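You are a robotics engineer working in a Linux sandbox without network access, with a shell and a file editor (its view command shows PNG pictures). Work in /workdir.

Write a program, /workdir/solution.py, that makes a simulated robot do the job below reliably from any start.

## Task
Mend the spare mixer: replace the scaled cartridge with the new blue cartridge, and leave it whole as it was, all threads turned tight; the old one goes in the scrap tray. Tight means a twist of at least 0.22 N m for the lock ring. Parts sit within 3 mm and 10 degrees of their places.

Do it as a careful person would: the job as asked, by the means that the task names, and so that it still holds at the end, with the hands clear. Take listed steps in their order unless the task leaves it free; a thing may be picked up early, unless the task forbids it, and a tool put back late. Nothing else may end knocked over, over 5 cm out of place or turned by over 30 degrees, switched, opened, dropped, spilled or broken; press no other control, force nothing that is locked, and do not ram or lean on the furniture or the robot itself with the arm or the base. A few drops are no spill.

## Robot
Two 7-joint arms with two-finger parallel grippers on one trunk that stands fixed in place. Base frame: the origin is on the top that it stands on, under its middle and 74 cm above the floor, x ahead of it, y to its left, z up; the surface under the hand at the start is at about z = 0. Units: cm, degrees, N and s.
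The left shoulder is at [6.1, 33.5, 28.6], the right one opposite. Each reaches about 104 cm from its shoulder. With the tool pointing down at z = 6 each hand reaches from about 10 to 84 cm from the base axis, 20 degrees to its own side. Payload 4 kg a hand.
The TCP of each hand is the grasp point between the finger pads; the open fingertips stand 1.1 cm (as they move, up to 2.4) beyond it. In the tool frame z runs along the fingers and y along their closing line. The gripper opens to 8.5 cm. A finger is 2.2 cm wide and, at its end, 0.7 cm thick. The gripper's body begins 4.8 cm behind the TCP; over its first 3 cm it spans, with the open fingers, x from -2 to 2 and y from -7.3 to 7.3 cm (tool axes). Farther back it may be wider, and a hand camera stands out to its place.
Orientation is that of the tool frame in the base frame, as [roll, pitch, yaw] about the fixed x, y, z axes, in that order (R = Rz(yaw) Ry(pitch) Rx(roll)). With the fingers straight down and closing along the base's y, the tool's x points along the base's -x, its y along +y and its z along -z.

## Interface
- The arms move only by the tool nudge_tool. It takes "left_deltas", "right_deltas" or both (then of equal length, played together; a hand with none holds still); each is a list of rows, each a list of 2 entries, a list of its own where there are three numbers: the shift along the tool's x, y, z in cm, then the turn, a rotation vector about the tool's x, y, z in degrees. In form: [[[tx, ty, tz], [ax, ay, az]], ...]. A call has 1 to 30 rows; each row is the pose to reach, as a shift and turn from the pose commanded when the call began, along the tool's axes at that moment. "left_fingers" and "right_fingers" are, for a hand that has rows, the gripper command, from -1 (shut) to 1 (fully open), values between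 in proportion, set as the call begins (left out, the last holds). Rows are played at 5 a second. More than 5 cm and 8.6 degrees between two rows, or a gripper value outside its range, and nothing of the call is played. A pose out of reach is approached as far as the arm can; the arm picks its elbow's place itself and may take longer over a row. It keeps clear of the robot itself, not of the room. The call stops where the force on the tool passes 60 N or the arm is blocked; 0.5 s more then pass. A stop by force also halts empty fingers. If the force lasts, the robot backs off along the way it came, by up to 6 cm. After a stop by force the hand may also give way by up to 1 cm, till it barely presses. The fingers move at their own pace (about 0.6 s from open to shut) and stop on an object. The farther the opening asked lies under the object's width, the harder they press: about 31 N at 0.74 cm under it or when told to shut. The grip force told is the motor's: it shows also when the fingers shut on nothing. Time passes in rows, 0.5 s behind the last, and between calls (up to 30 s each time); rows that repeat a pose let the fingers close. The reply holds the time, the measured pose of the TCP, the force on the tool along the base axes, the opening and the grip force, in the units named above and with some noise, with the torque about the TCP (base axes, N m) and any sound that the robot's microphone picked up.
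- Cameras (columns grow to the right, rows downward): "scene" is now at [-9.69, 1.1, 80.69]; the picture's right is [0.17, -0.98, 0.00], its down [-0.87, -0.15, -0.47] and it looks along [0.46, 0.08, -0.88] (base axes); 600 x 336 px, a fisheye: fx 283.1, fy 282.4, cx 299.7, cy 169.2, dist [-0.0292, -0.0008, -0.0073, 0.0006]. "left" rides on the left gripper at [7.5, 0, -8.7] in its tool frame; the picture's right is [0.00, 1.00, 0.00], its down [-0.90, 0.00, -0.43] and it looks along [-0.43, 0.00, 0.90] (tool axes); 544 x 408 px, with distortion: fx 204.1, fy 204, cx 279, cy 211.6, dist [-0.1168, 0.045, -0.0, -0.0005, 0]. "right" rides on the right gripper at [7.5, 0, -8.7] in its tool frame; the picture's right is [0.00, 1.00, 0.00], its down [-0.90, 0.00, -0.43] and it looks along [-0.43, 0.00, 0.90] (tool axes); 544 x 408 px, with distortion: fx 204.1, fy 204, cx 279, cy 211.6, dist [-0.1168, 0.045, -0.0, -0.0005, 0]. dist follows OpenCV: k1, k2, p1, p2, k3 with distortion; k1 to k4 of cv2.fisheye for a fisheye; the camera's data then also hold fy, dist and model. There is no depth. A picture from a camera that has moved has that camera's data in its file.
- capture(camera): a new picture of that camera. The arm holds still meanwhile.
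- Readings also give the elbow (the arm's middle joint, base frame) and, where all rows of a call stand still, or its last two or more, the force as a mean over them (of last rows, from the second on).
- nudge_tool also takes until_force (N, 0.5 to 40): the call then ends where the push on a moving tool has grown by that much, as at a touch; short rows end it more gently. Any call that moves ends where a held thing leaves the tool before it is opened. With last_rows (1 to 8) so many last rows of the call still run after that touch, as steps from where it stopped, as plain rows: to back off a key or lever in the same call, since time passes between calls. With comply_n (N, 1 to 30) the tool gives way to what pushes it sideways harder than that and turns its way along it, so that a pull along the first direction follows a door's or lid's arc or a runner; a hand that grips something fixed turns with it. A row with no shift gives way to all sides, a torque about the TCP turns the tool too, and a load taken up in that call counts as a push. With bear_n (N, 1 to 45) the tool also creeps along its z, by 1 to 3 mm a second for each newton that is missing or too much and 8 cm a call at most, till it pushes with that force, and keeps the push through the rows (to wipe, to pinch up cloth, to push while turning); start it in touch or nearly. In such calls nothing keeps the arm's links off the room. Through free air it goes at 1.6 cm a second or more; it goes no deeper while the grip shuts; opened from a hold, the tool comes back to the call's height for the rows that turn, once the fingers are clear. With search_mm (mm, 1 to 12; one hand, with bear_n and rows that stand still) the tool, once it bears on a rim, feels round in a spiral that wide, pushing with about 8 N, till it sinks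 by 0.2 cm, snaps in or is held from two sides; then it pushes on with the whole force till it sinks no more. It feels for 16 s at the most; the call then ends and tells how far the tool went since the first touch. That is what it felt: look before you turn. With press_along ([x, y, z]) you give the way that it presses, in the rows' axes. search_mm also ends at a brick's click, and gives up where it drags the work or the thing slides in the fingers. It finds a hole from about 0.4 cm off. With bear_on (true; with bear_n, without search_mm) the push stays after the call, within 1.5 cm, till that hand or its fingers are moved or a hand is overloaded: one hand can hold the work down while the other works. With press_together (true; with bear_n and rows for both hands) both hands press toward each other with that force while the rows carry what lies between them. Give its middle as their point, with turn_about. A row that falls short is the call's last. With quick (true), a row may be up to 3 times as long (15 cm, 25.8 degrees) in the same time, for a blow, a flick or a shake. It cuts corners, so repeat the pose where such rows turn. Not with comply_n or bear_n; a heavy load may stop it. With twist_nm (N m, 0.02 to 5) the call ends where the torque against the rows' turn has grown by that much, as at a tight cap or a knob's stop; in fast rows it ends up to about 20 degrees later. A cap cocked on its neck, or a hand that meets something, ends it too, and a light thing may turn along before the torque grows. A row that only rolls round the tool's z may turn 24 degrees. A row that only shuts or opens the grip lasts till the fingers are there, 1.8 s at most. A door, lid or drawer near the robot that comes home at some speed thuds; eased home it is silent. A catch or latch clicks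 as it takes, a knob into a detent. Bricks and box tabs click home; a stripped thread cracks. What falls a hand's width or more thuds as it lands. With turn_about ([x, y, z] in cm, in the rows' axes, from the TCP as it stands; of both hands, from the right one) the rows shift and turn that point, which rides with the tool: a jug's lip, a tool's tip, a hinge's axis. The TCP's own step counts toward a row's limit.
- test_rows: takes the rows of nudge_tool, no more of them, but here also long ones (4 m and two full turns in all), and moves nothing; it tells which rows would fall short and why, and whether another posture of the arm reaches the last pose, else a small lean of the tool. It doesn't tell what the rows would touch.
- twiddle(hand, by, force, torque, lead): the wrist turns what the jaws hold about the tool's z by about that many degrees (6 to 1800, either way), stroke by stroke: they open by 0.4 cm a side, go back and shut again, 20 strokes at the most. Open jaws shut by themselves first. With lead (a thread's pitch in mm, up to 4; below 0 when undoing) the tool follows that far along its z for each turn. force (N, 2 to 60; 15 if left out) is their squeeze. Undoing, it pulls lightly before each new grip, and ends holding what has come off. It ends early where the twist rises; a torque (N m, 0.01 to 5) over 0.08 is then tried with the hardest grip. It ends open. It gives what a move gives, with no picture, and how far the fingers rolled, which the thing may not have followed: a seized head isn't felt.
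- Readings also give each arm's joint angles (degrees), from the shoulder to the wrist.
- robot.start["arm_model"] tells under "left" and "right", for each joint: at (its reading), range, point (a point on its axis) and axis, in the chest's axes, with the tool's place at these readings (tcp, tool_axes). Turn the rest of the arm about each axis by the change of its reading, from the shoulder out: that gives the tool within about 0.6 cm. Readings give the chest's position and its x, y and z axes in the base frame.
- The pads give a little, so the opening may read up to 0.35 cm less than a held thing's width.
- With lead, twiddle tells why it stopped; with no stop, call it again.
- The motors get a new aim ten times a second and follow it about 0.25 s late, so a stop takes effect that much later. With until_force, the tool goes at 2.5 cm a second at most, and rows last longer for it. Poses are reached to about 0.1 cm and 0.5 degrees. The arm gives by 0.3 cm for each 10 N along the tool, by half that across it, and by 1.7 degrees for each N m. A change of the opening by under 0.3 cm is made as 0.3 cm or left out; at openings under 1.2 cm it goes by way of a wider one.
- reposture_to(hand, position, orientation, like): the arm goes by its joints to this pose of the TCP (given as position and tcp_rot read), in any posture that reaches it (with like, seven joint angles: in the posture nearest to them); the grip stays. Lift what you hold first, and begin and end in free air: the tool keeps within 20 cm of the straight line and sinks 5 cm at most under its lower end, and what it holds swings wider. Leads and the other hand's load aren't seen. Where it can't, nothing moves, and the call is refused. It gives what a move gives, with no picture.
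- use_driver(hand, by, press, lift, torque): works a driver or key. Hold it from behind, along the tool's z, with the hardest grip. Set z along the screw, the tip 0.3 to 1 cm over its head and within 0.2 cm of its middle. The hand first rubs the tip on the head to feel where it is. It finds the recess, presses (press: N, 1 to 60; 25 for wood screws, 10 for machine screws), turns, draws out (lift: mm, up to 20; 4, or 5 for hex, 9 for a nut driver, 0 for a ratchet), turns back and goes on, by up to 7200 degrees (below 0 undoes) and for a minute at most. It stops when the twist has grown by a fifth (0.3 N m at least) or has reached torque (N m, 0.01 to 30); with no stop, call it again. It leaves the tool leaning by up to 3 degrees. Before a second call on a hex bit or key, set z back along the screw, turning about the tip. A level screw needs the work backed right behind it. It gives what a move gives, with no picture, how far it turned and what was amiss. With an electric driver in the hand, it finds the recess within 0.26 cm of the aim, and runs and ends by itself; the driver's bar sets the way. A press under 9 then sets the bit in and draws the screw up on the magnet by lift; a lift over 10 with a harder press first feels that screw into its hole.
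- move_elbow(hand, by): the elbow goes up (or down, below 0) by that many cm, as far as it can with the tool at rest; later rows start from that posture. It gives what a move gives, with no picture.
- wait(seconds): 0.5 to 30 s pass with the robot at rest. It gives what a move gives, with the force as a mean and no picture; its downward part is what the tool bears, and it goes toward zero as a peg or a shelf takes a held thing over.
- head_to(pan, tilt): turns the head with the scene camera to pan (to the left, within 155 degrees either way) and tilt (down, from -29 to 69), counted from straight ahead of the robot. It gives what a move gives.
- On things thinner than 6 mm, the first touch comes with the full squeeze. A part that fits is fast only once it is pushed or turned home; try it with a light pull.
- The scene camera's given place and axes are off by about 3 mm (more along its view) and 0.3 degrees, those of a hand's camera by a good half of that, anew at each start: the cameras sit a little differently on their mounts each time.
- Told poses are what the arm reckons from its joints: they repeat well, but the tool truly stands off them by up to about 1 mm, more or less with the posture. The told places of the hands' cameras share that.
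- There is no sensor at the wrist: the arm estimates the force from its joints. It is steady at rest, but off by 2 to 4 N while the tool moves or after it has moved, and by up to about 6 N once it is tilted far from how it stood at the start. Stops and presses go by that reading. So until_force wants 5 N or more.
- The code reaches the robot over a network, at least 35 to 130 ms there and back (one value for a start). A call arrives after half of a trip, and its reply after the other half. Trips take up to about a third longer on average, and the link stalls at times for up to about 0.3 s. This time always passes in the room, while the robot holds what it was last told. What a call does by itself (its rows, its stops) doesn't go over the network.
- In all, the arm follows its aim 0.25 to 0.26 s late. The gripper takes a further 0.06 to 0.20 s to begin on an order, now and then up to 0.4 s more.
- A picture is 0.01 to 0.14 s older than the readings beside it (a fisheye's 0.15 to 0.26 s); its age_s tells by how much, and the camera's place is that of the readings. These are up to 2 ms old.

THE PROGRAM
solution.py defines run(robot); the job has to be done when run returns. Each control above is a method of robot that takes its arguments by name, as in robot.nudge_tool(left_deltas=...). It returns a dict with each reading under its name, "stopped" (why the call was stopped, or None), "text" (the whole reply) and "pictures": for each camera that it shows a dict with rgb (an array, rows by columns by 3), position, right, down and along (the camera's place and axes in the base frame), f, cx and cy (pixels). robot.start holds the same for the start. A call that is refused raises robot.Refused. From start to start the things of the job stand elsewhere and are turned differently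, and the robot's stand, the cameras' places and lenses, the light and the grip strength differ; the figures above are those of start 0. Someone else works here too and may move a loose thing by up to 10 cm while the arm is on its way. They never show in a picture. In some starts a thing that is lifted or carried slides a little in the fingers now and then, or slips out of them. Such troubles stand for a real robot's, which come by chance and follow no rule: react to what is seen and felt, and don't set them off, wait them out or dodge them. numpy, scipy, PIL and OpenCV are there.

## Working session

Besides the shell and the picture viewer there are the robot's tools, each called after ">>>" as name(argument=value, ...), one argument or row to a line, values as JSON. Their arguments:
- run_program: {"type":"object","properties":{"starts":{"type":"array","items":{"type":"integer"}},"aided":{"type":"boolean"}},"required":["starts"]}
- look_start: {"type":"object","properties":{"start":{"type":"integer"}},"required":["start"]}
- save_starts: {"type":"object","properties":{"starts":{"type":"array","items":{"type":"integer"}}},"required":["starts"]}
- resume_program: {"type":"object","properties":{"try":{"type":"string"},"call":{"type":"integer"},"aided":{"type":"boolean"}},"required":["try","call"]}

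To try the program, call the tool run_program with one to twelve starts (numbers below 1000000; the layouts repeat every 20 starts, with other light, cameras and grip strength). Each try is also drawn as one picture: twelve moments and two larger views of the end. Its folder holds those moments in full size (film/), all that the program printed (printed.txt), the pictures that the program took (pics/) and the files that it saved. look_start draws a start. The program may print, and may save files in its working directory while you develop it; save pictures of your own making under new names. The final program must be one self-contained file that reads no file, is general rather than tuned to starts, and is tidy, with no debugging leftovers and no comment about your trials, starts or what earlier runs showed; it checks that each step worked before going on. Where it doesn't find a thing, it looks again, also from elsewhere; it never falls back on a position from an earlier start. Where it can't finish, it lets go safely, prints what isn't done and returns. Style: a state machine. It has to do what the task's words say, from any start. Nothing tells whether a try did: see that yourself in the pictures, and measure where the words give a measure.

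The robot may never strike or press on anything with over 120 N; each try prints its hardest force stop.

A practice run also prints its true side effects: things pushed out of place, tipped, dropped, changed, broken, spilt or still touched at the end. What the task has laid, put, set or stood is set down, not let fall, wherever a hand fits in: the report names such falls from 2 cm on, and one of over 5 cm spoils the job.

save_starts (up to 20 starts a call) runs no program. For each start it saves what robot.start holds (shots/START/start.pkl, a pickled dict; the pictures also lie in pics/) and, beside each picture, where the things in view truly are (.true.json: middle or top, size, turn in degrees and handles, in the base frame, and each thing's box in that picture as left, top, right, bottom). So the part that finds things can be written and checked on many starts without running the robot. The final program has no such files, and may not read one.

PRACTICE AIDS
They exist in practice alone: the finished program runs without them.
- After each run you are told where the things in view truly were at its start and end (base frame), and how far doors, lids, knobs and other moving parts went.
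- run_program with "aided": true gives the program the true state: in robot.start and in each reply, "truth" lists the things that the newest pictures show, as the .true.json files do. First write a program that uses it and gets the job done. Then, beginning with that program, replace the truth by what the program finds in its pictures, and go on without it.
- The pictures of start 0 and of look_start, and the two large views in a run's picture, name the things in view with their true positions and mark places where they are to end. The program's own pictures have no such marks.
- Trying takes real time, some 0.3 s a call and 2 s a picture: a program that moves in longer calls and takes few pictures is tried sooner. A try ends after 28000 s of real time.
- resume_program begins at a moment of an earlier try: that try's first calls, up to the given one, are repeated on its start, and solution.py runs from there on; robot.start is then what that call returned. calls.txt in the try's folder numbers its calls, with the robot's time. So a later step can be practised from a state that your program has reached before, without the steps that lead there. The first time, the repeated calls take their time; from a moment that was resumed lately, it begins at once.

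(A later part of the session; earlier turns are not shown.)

>>> run_program(
  starts=[3376,3377,3378,3379,3380,3381,3382,3383,3384,3385,3386,3387],
)

```text
start 3376: the program ran to its end; ended at 535 s after 321 calls; force stops 0; side effects: none; picture: runs/087_start3376/film.png
truly, at the start (base frame, cm): blue cartridge middle [35.3, 21.2, 4.4], turned -25.0 degrees; dome cover middle [35.1, -6.5, 15.3], turned -90.0 degrees; mixer handle middle [35.1, -3.1, 18.5], turned -90.0 degrees; mixer scrap top [39.6, -24.5, 1.4], turned -90.0 degrees; spare mixer middle [35.1, -1.6, 8.1], turned -90.0 degrees; scrap tray middle [39.6, -24.5, 2.3], turned -90.0 degrees; mixer parts board middle [33.6, -4.0, 0.5], turned -90.0 degrees
truly, at the end (base frame, cm): dome cover middle [35.1, -6.5, 15.3], turned -91.0 degrees; mixer handle middle [35.2, -3.1, 18.5], turned -91.0 degrees; scaled cartridge middle [39.8, -24.7, 4.8], turned -90.0 degrees; mixer scrap top [39.6, -24.5, 1.4], turned -90.0 degrees; spare mixer middle [35.1, -1.6, 8.1], turned -90.0 degrees; mixer parts board middle [33.6, -4.0, 0.5], turned -90.0 degrees; scrap tray middle [39.6, -24.5, 2.3], turned -90.0 degrees; mixer leaflet middle [61.9, -24.2, 13.3], turned -90.0 degrees
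The mixer is mended.

start 3377: the program ran to its end; ended at 505 s after 290 calls; force stops 0; side effects: none; picture: runs/087_start3377/film.png
truly, at the start (base frame, cm): blue cartridge middle [28.3, 23.0, 4.4], turned -158.0 degrees; dome cover middle [30.1, -6.5, 15.3], turned -90.0 degrees; mixer handle middle [30.1, -3.1, 18.5], turned -90.0 degrees; mixer scrap top [34.6, -24.5, 1.4], turned -90.0 degrees; spare mixer middle [30.1, -1.6, 8.1], turned -90.0 degrees; mixer parts board middle [28.6, -4.0, 0.5], turned -90.0 degrees; mixer leaflet middle [55.1, -24.5, 13.3], turned -89.0 degrees; tidy tray middle [51.6, -19.0, 78.2], turned -90.0 degrees; scrap tray middle [34.6, -24.5, 2.3], turned -90.0 degrees; tidy parts board middle [54.1, -19.0, 78.7], turned -90.0 degrees
truly, at the end (base frame, cm): dome cover middle [30.1, -6.5, 15.3], turned -90.0 degrees; mixer handle middle [30.1, -3.1, 18.5], turned -89.0 degrees; scaled cartridge middle [34.7, -24.6, 4.8], turned -90.0 degrees; mixer scrap top [34.6, -24.5, 1.4], turned -90.0 degrees; spare mixer middle [30.1, -1.7, 8.1], turned -90.0 degrees; mixer parts board middle [28.6, -4.0, 0.5], turned -90.0 degrees; scrap tray middle [34.6, -24.5, 2.3], turned -90.0 degrees; mixer leaflet middle [55.1, -24.5, 13.3], turned -89.0 degrees
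The mixer is mended.

start 3378: the program ran to its end; ended at 553 s after 323 calls; force stops 0; side effects: none; picture: runs/087_start3378/film.png
truly, at the start (base frame, cm): blue cartridge middle [25.2, 15.7, 4.4], turned -150.0 degrees; dome cover middle [30.1, -6.5, 15.3], turned -90.0 degrees; mixer handle middle [30.1, -3.1, 18.5], turned -90.0 degrees; mixer scrap top [34.6, -24.5, 1.4], turned -90.0 degrees; scrap tray middle [34.6, -24.5, 2.3], turned -90.0 degrees; spare mixer middle [30.1, -1.6, 8.1], turned -90.0 degrees; mixer leaflet middle [55.3, -38.5, 13.3], turned -85.0 degrees; mixer parts board middle [28.6, -4.0, 0.5], turned -90.0 degrees
truly, at the end (base frame, cm): dome cover middle [30.1, -6.6, 15.3], turned -93.0 degrees; mixer handle middle [30.1, -3.2, 18.5], turned -90.0 degrees; scaled cartridge middle [34.7, -24.6, 4.8], turned 142.0 degrees; mixer scrap top [34.6, -24.5, 1.4], turned -90.0 degrees; spare mixer middle [30.1, -1.7, 8.1], turned -90.0 degrees; mixer parts board middle [28.6, -4.0, 0.5], turned -90.0 degrees; mixer leaflet middle [55.3, -38.5, 13.3], turned -85.0 degrees; scrap tray middle [34.6, -24.5, 2.3], turned -90.0 degrees
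put_away: the scaled cartridge has slipped
The mixer is mended.

start 3379: the program ran to its end; ended at 493 s after 299 calls; force stops 0; side effects: none; picture: runs/087_start3379/film.png
truly, at the start (base frame, cm): blue cartridge middle [37.0, 25.5, 4.4], turned -17.0 degrees; dome cover middle [35.1, -1.5, 15.3], turned -90.0 degrees; mixer handle middle [35.1, 1.9, 18.5], turned -90.0 degrees; mixer scrap top [39.6, -19.5, 1.4], turned -90.0 degrees; scrap tray middle [39.6, -19.5, 2.3], turned -90.0 degrees; spare mixer middle [35.1, 3.4, 8.1], turned -90.0 degrees; tidy tray middle [56.6, -14.0, 78.2], turned -90.0 degrees; tidy parts board middle [59.1, -14.0, 78.7], turned -90.0 degrees; square flask middle [54.6, 6.0, 83.0], turned -84.0 degrees; sponge cradle middle [53.1, -34.0, 79.1], turned -95.0 degrees; mixer leaflet middle [61.1, -27.1, 13.3], turned -90.0 degrees
truly, at the end (base frame, cm): dome cover middle [35.1, -1.5, 15.3], turned -90.0 degrees; mixer handle middle [35.1, 1.9, 18.5], turned -90.0 degrees; scaled cartridge middle [39.8, -19.7, 4.8], turned -90.0 degrees; mixer scrap top [39.6, -19.5, 1.4], turned -90.0 degrees; spare mixer middle [35.1, 3.4, 8.1], turned -90.0 degrees; mixer parts board middle [33.6, 1.0, 0.5], turned -90.0 degrees; mixer leaflet middle [61.1, -27.1, 13.3], turned -90.0 degrees; scrap tray middle [39.6, -19.5, 2.3], turned -90.0 degrees
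The mixer is mended.

start 3380: the program ran to its end; ended at 539 s after 330 calls; force stops 0; side effects: none; picture: runs/087_start3380/film.png
truly, at the start (base frame, cm): blue cartridge middle [33.1, 24.2, 4.4], turned 158.0 degrees; dome cover middle [30.1, -1.5, 15.3], turned -90.0 degrees; mixer handle middle [30.1, 1.9, 18.5], turned -90.0 degrees; mixer scrap top [34.6, -19.5, 1.4], turned -90.0 degrees; mixer leaflet middle [54.4, -22.8, 13.3], turned -90.0 degrees; scrap tray middle [34.6, -19.5, 2.3], turned -90.0 degrees; spare mixer middle [30.1, 3.4, 8.1], turned -90.0 degrees; tidy parts board middle [54.1, -14.0, 78.7], turned -90.0 degrees; tidy tray middle [51.6, -14.0, 78.2], turned -90.0 degrees; mixer parts board middle [28.6, 1.0, 0.5], turned -90.0 degrees
truly, at the end (base frame, cm): dome cover middle [30.1, -1.6, 15.3], turned -89.0 degrees; mixer handle middle [30.0, 1.8, 18.5], turned -90.0 degrees; scaled cartridge middle [34.7, -19.8, 4.8], turned -91.0 degrees; mixer scrap top [34.6, -19.5, 1.4], turned -90.0 degrees; spare mixer middle [30.0, 3.3, 8.1], turned -90.0 degrees; mixer parts board middle [28.6, 1.0, 0.5], turned -90.0 degrees; mixer leaflet middle [54.4, -22.8, 13.3], turned -90.0 degrees; scrap tray middle [34.6, -19.5, 2.3], turned -90.0 degrees
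The mixer is mended.

start 3381: the program ran to its end; ended at 530 s after 299 calls; force stops 0; side effects: none; picture: runs/087_start3381/film.png
truly, at the start (base frame, cm): blue cartridge middle [34.6, 26.5, 4.4], turned -15.0 degrees; dome cover middle [35.1, -1.5, 15.3], turned -90.0 degrees; mixer handle middle [35.1, 1.9, 18.5], turned -90.0 degrees; mixer scrap top [39.6, -19.5, 1.4], turned -90.0 degrees; spare mixer middle [35.1, 3.4, 8.1], turned -90.0 degrees; scrap tray middle [39.6, -19.5, 2.3], turned -90.0 degrees; mixer parts board middle [33.6, 1.0, 0.5], turned -90.0 degrees; tidy tray middle [56.6, -14.0, 78.2], turned -90.0 degrees; tidy parts board middle [59.1, -14.0, 78.7], turned -90.0 degrees; mixer leaflet middle [62.1, -22.8, 13.3], turned -93.0 degrees; sponge cradle middle [53.1, -34.0, 79.1], turned -95.0 degrees
truly, at the end (base frame, cm): dome cover middle [35.1, -1.5, 15.3], turned -91.0 degrees; mixer handle middle [35.0, 1.9, 18.5], turned -90.0 degrees; scaled cartridge middle [39.7, -19.6, 4.8], turned -90.0 degrees; mixer scrap top [39.6, -19.5, 1.4], turned -90.0 degrees; spare mixer middle [35.1, 3.3, 8.1], turned -90.0 degrees; mixer parts board middle [33.6, 1.0, 0.5], turned -90.0 degrees; scrap tray middle [39.6, -19.5, 2.3], turned -90.0 degrees; mixer leaflet middle [62.1, -22.8, 13.3], turned -93.0 degrees
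The mixer is mended.

start 3382: the program ran to its end; ended at 530 s after 306 calls; force stops 0; side effects: none; picture: runs/087_start3382/film.png
truly, at the start (base frame, cm): blue cartridge middle [33.8, 27.4, 4.4], turned 116.0 degrees; dome cover middle [35.1, 3.5, 15.3], turned -90.0 degrees; mixer handle middle [35.1, 6.9, 18.5], turned -90.0 degrees; mixer scrap top [39.6, -14.5, 1.4], turned -90.0 degrees; scrap tray middle [39.6, -14.5, 2.3], turned -90.0 degrees; spare mixer middle [35.1, 8.4, 8.1], turned -90.0 degrees; mixer parts board middle [33.6, 6.0, 0.5], turned -90.0 degrees; mixer leaflet middle [62.1, -25.9, 13.3], turned -88.0 degrees
truly, at the end (base frame, cm): dome cover middle [35.1, 3.4, 15.3], turned -90.0 degrees; mixer handle middle [35.1, 6.8, 18.5], turned -90.0 degrees; scaled cartridge middle [39.6, -14.6, 4.8], turned -90.0 degrees; mixer scrap top [39.6, -14.5, 1.4], turned -90.0 degrees; spare mixer middle [35.1, 8.3, 8.1], turned -90.0 degrees; mixer parts board middle [33.6, 6.0, 0.5], turned -90.0 degrees; mixer leaflet middle [62.1, -25.9, 13.3], turned -88.0 degrees; scrap tray middle [39.6, -14.5, 2.3], turned -90.0 degrees
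The mixer is mended.

start 3383: the program ran to its end; ended at 552 s after 327 calls; force stops 0; side effects: none; picture: runs/087_start3383/film.png
truly, at the start (base frame, cm): blue cartridge middle [34.8, 23.9, 4.4], turned 114.0 degrees; dome cover middle [35.1, -1.5, 15.3], turned -90.0 degrees; mixer handle middle [35.1, 1.9, 18.5], turned -90.0 degrees; mixer scrap top [39.6, -19.5, 1.4], turned -90.0 degrees; spare mixer middle [35.1, 3.4, 8.1], turned -90.0 degrees; scrap tray middle [39.6, -19.5, 2.3], turned -90.0 degrees; mixer parts board middle [33.6, 1.0, 0.5], turned -90.0 degrees; mixer leaflet middle [61.1, -18.0, 13.3], turned -90.0 degrees; tidy tray middle [56.6, -14.0, 78.2], turned -90.0 degrees; tidy parts board middle [59.1, -14.0, 78.7], turned -90.0 degrees
truly, at the end (base frame, cm): dome cover middle [35.1, -1.5, 15.3], turned -73.0 degrees; mixer handle middle [35.1, 1.9, 18.5], turned -91.0 degrees; scaled cartridge middle [39.6, -19.7, 4.8], turned -90.0 degrees; mixer scrap top [39.6, -19.5, 1.4], turned -90.0 degrees; spare mixer middle [35.0, 3.3, 8.1], turned -90.0 degrees; mixer parts board middle [33.6, 1.0, 0.5], turned -90.0 degrees; scrap tray middle [39.6, -19.5, 2.3], turned -90.0 degrees; mixer leaflet middle [61.1, -18.0, 13.3], turned -90.0 degrees
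put_away: the dome cover has slipped
The mixer is mended.

start 3384: the program ran to its end; ended at 511 s after 293 calls; force stops 0; side effects: none; picture: runs/087_start3384/film.png
truly, at the start (base frame, cm): blue cartridge middle [28.3, 18.4, 4.4], turned 142.0 degrees; dome cover middle [30.1, -6.5, 15.3], turned -90.0 degrees; mixer handle middle [30.1, -3.1, 18.5], turned -90.0 degrees; mixer scrap top [34.6, -24.5, 1.4], turned -90.0 degrees; mixer leaflet middle [56.2, -25.6, 13.3], turned -95.0 degrees; spare mixer middle [30.1, -1.6, 8.1], turned -90.0 degrees; scrap tray middle [34.6, -24.5, 2.3], turned -90.0 degrees; mixer parts board middle [28.6, -4.0, 0.5], turned -90.0 degrees; tidy parts board middle [54.1, -19.0, 78.7], turned -90.0 degrees
truly, at the end (base frame, cm): dome cover middle [30.1, -6.5, 15.3], turned -91.0 degrees; mixer handle middle [30.1, -3.1, 18.5], turned -90.0 degrees; scaled cartridge middle [34.8, -24.6, 4.8], turned -90.0 degrees; mixer scrap top [34.6, -24.5, 1.4], turned -90.0 degrees; spare mixer middle [30.1, -1.6, 8.1], turned -90.0 degrees; mixer parts board middle [28.6, -4.0, 0.5], turned -90.0 degrees; scrap tray middle [34.6, -24.5, 2.3], turned -90.0 degrees; mixer leaflet middle [56.2, -25.6, 13.3], turned -95.0 degrees
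The mixer is mended.

start 3385: the program ran to its end; ended at 497 s after 289 calls; force stops 0; side effects: none; picture: runs/087_start3385/film.png
truly, at the start (base frame, cm): blue cartridge middle [36.4, 20.8, 4.4], turned -119.0 degrees; dome cover middle [35.1, -6.5, 15.3], turned -90.0 degrees; mixer handle middle [35.1, -3.1, 18.5], turned -90.0 degrees; mixer scrap top [39.6, -24.5, 1.4], turned -90.0 degrees; mixer leaflet middle [61.1, -27.2, 13.3], turned -95.0 degrees; scrap tray middle [39.6, -24.5, 2.3], turned -90.0 degrees; spare mixer middle [35.1, -1.6, 8.1], turned -90.0 degrees; tidy parts board middle [59.1, -19.0, 78.7], turned -90.0 degrees; square flask middle [54.6, 1.0, 83.0], turned -84.0 degrees; tidy tray middle [56.6, -19.0, 78.2], turned -90.0 degrees; mixer parts board middle [33.6, -4.0, 0.5], turned -90.0 degrees; sponge cradle middle [53.1, -39.0, 79.1], turned -95.0 degrees
truly, at the end (base frame, cm): dome cover middle [35.1, -6.5, 15.3], turned -91.0 degrees; mixer handle middle [35.2, -3.1, 18.5], turned -91.0 degrees; scaled cartridge middle [39.7, -24.7, 4.8], turned -90.0 degrees; mixer scrap top [39.6, -24.5, 1.4], turned -90.0 degrees; spare mixer middle [35.1, -1.7, 8.1], turned -90.0 degrees; mixer parts board middle [33.6, -4.0, 0.5], turned -90.0 degrees; scrap tray middle [39.6, -24.5, 2.3], turned -90.0 degrees; mixer leaflet middle [61.1, -27.2, 13.3], turned -95.0 degrees
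The mixer is mended.

start 3386: the program ran to its end; ended at 511 s after 290 calls; force stops 0; side effects: none; picture: runs/087_start3386/film.png
truly, at the start (base frame, cm): blue cartridge middle [28.0, 23.4, 4.4], turned 165.0 degrees; dome cover middle [30.1, -1.5, 15.3], turned -90.0 degrees; mixer handle middle [30.1, 1.9, 18.5], turned -90.0 degrees; mixer scrap top [34.6, -19.5, 1.4], turned -90.0 degrees; mixer leaflet middle [55.7, -32.7, 13.3], turned -87.0 degrees; scrap tray middle [34.6, -19.5, 2.3], turned -90.0 degrees; spare mixer middle [30.1, 3.4, 8.1], turned -90.0 degrees; mixer parts board middle [28.6, 1.0, 0.5], turned -90.0 degrees; tidy parts board middle [54.1, -14.0, 78.7], turned -90.0 degrees; tidy tray middle [51.6, -14.0, 78.2], turned -90.0 degrees
truly, at the end (base frame, cm): dome cover middle [30.1, -1.5, 15.3], turned -90.0 degrees; mixer handle middle [30.1, 1.8, 18.5], turned -91.0 degrees; scaled cartridge middle [34.7, -19.7, 4.8], turned -90.0 degrees; mixer scrap top [34.6, -19.5, 1.4], turned -90.0 degrees; spare mixer middle [30.1, 3.3, 8.1], turned -90.0 degrees; mixer parts board middle [28.6, 1.0, 0.5], turned -90.0 degrees; mixer leaflet middle [55.7, -32.7, 13.3], turned -87.0 degrees; scrap tray middle [34.6, -19.5, 2.3], turned -90.0 degrees
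The mixer is mended.

start 3387: the program ran to its end; ended at 524 s after 307 calls; force stops 0; side effects: none; picture: runs/087_start3387/film.png
truly, at the start (base frame, cm): blue cartridge middle [34.6, 20.3, 4.4], turned 50.0 degrees; dome cover middle [35.1, -6.5, 15.3], turned -90.0 degrees; mixer handle middle [35.1, -3.1, 18.5], turned -90.0 degrees; mixer scrap top [39.6, -24.5, 1.4], turned -90.0 degrees; scrap tray middle [39.6, -24.5, 2.3], turned -90.0 degrees; mixer leaflet middle [59.8, -28.9, 13.3], turned -89.0 degrees; spare mixer middle [35.1, -1.6, 8.1], turned -90.0 degrees; mixer parts board middle [33.6, -4.0, 0.5], turned -90.0 degrees; tidy tray middle [56.6, -19.0, 78.2], turned -90.0 degrees; tidy parts board middle [59.1, -19.0, 78.7], turned -90.0 degrees
truly, at the end (base frame, cm): dome cover middle [35.0, -6.5, 15.3], turned -90.0 degrees; mixer handle middle [35.1, -3.2, 18.5], turned -91.0 degrees; scaled cartridge middle [39.8, -24.7, 4.8], turned -91.0 degrees; mixer scrap top [39.6, -24.5, 1.4], turned -90.0 degrees; spare mixer middle [35.0, -1.7, 8.1], turned -90.0 degrees; mixer parts board middle [33.6, -4.0, 0.5], turned -90.0 degrees; mixer leaflet middle [59.8, -28.9, 13.3], turned -89.0 degrees; scrap tray middle [39.6, -24.5, 2.3], turned -90.0 degrees
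put_away: the scaled cartridge has slipped
The mixer is mended.
```

```bash
cd /workdir; python3 - <<'E'
import cv2,glob,numpy as np,json
rows=[]
for run,lo,hi in (('087_start3387',110,200),('087_start3378',110,230),('087_start3383',40,110)):
    fs=[f for f in sorted(glob.glob(f'/workdir/runs/{run}/pics/*_left.png')) if lo<int(f[-12:-9])<hi][:14]
    print(run,[f[-12:-9] for f in fs])
    ims=[]
    for f in fs:
        im=cv2.resize(cv2.imread(f)[:300,70:470],None,fx=0.68,fy=0.68,interpolation=cv2.INTER_AREA); cv2.putText(im,run[-4:]+':'+f[-12:-9],(3,14),0,0.5,(0,0,255),2); ims.append(im)
    while len(ims)<14: ims.append(0*ims[0])
    rows+= [np.hstack(ims[:7]),np.hstack(ims[7:])]
cv2.imwrite('/workdir/dev/tmp_a.png',np.vstack(rows))
E
sed -n 95,135p runs/087_start3387/calls.txt | awk '{printf "%s:%s:%s ", $1,$2,substr($4,1,4)} END{print ""}' | fold -w 220
```

```text
087_start3387 ['128', '131', '149', '152', '176', '179', '182', '185', '189', '191']
087_start3378 ['124', '127', '146', '150', '153', '156', '159', '164', '188', '191', '195', '198', '201', '204']
087_start3383 ['043', '069', '073', '076', '081', '086', '090', '097', '102', '106']
95:182.7:nudg 96:184.2:nudg 97:185.4:nudg 98:185.5:test 99:186.4:nudg 100:192.8:nudg 101:192.9:capt 102:193.0:test 103:195.3:nudg 104:195.4:capt 105:197.7:nudg 106:198.6:nudg 107:203.4:nudg 108:204.6:nudg 109:205.8:nudg 
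110:207.2:nudg 111:209.9:nudg 112:211.5:nudg 113:212.9:nudg 114:214.5:nudg 115:215.9:nudg 116:217.2:nudg 117:218.2:nudg 118:218.3:test 119:219.8:nudg 120:219.9:capt 121:220.0:test 122:222.4:nudg 123:222.4:capt 124:224.7:
nudg 125:225.7:nudg 126:230.4:nudg 127:231.6:nudg 128:232.8:nudg 129:234.2:nudg 130:236.7:nudg 131:237.7:nudg 132:238.7:nudg 133:239.8:nudg 134:241.3:nudg 135:242.9:nudg 
```

View /workdir/dev/tmp_a.png

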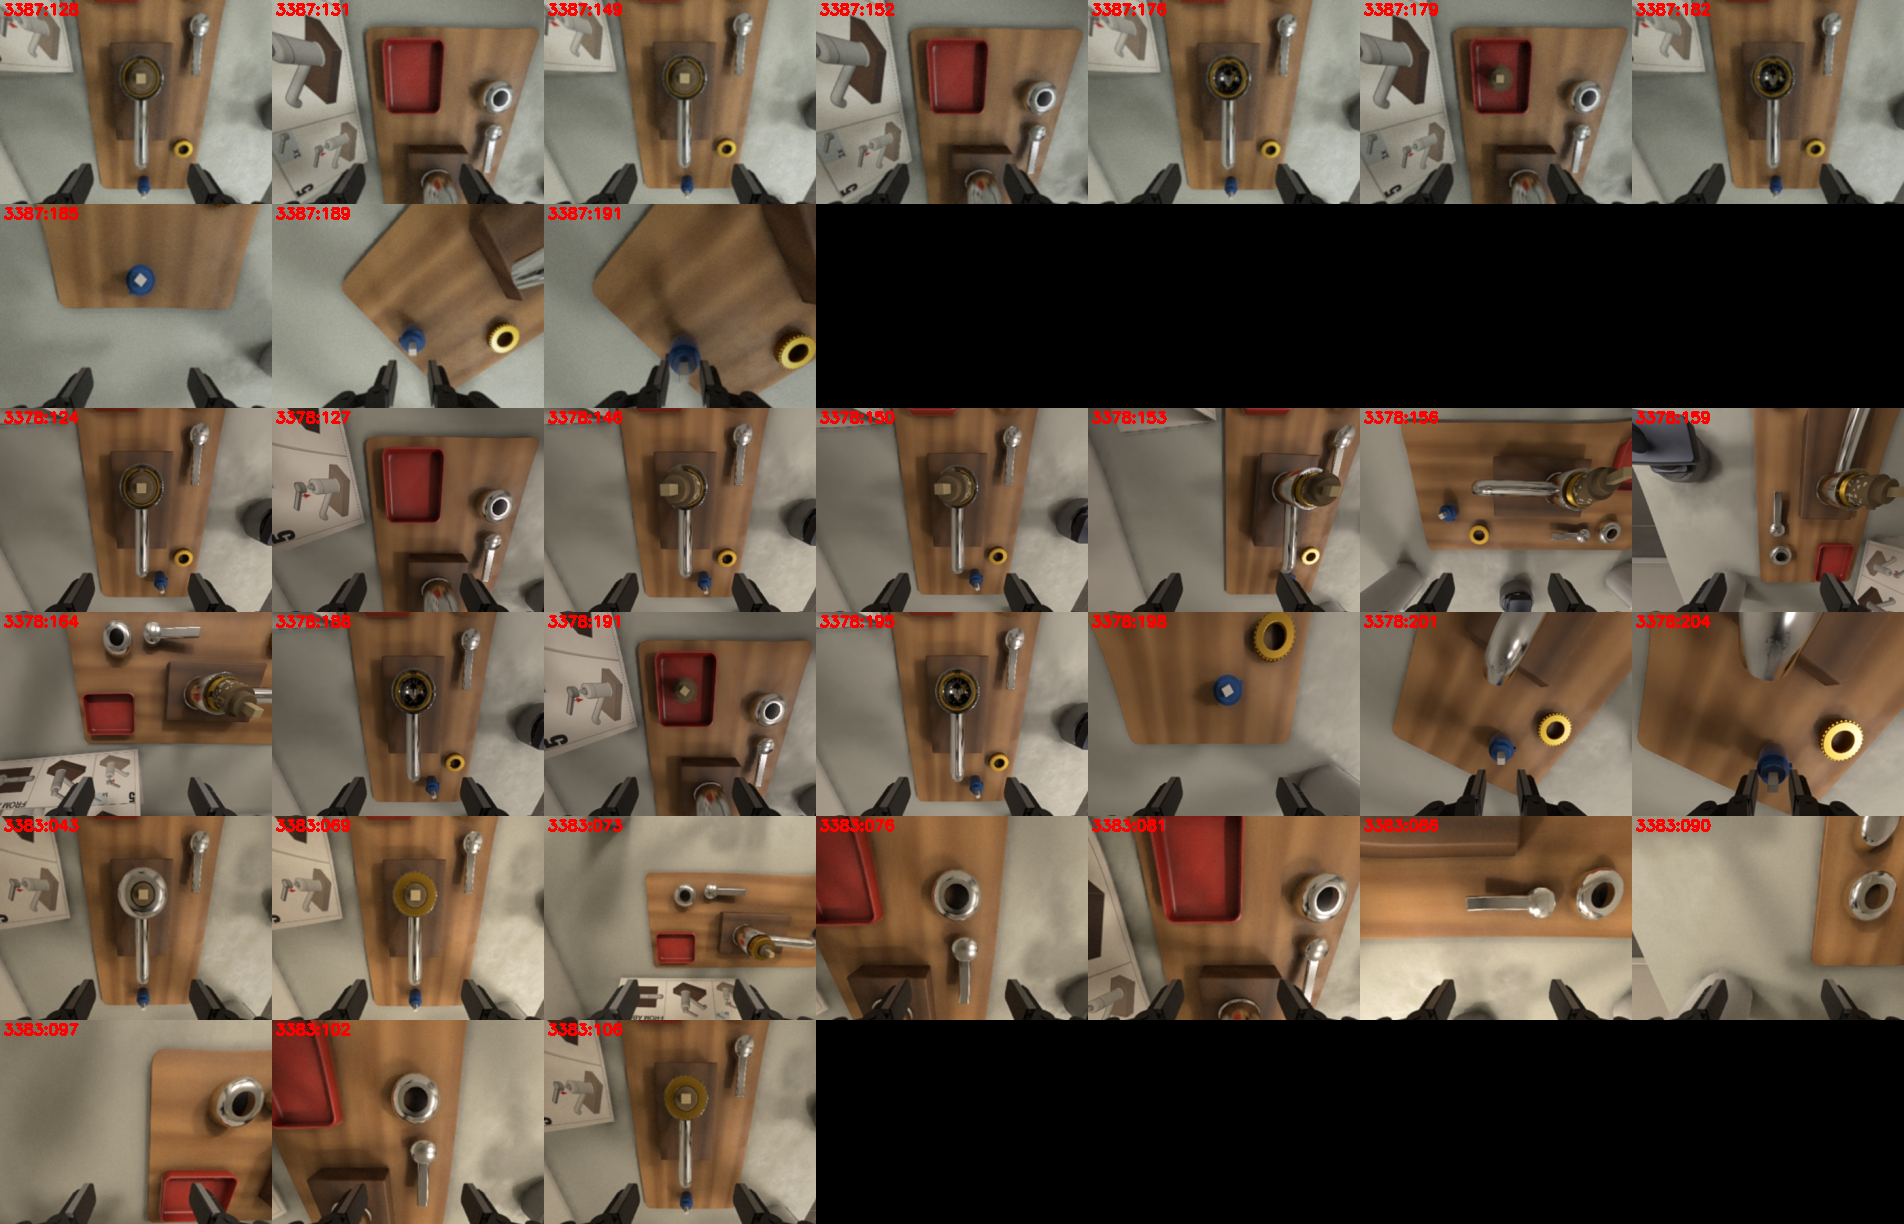

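View /workdir/runs/087_start3383/film.png

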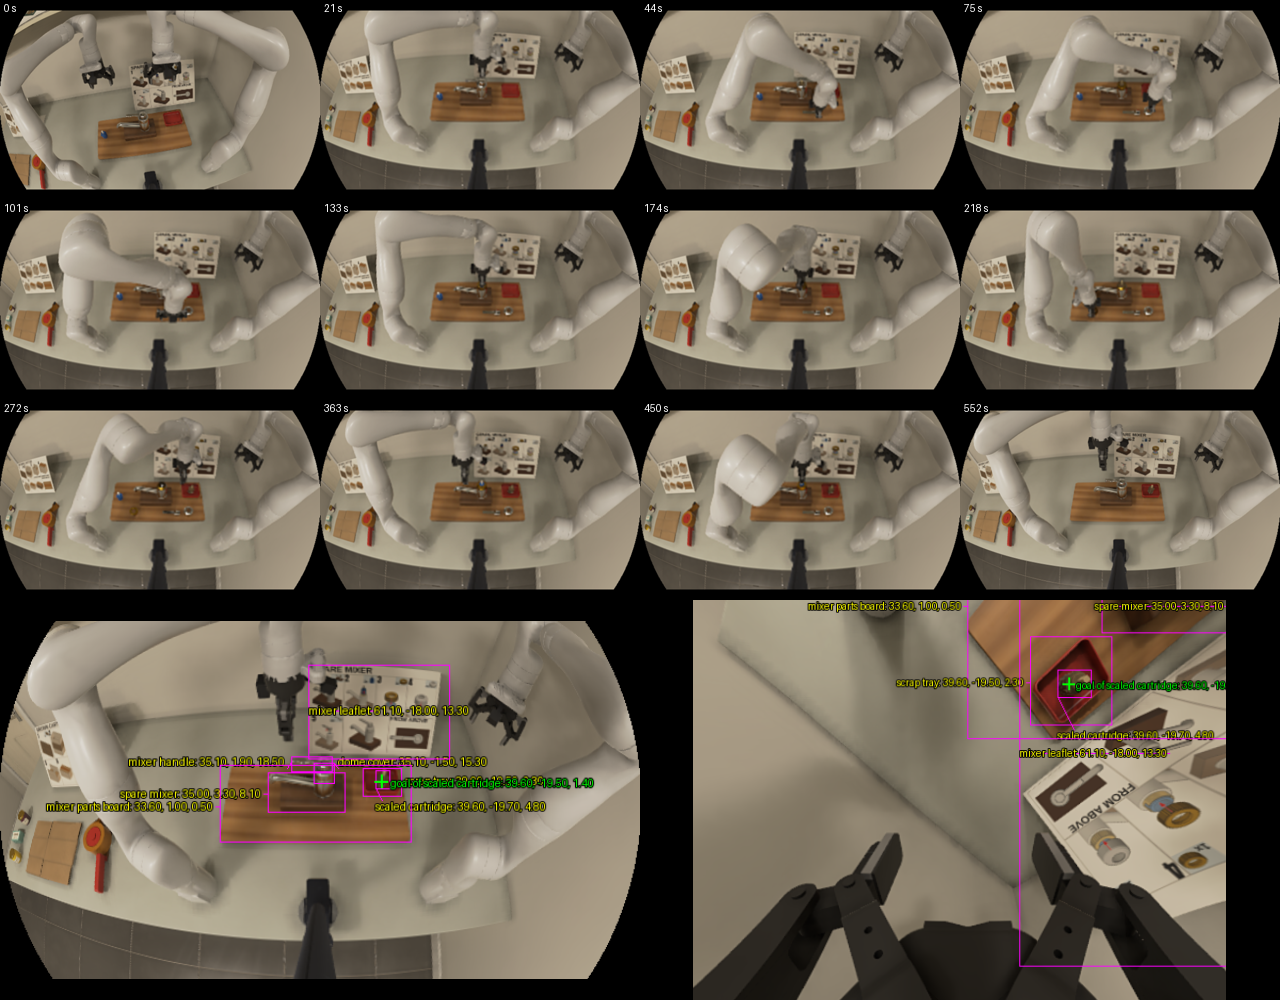

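```bash
cd /workdir; cmp solution.py runs/087_start3387/solution.py && echo "same as tested"; grep -nE "open\(|pickle|truth|imwrite|TODO" solution.py || echo "no file access or leftovers"; awk 'length>100' solution.py | wc -l
```

```text
same as tested
no file access or leftovers
0
```

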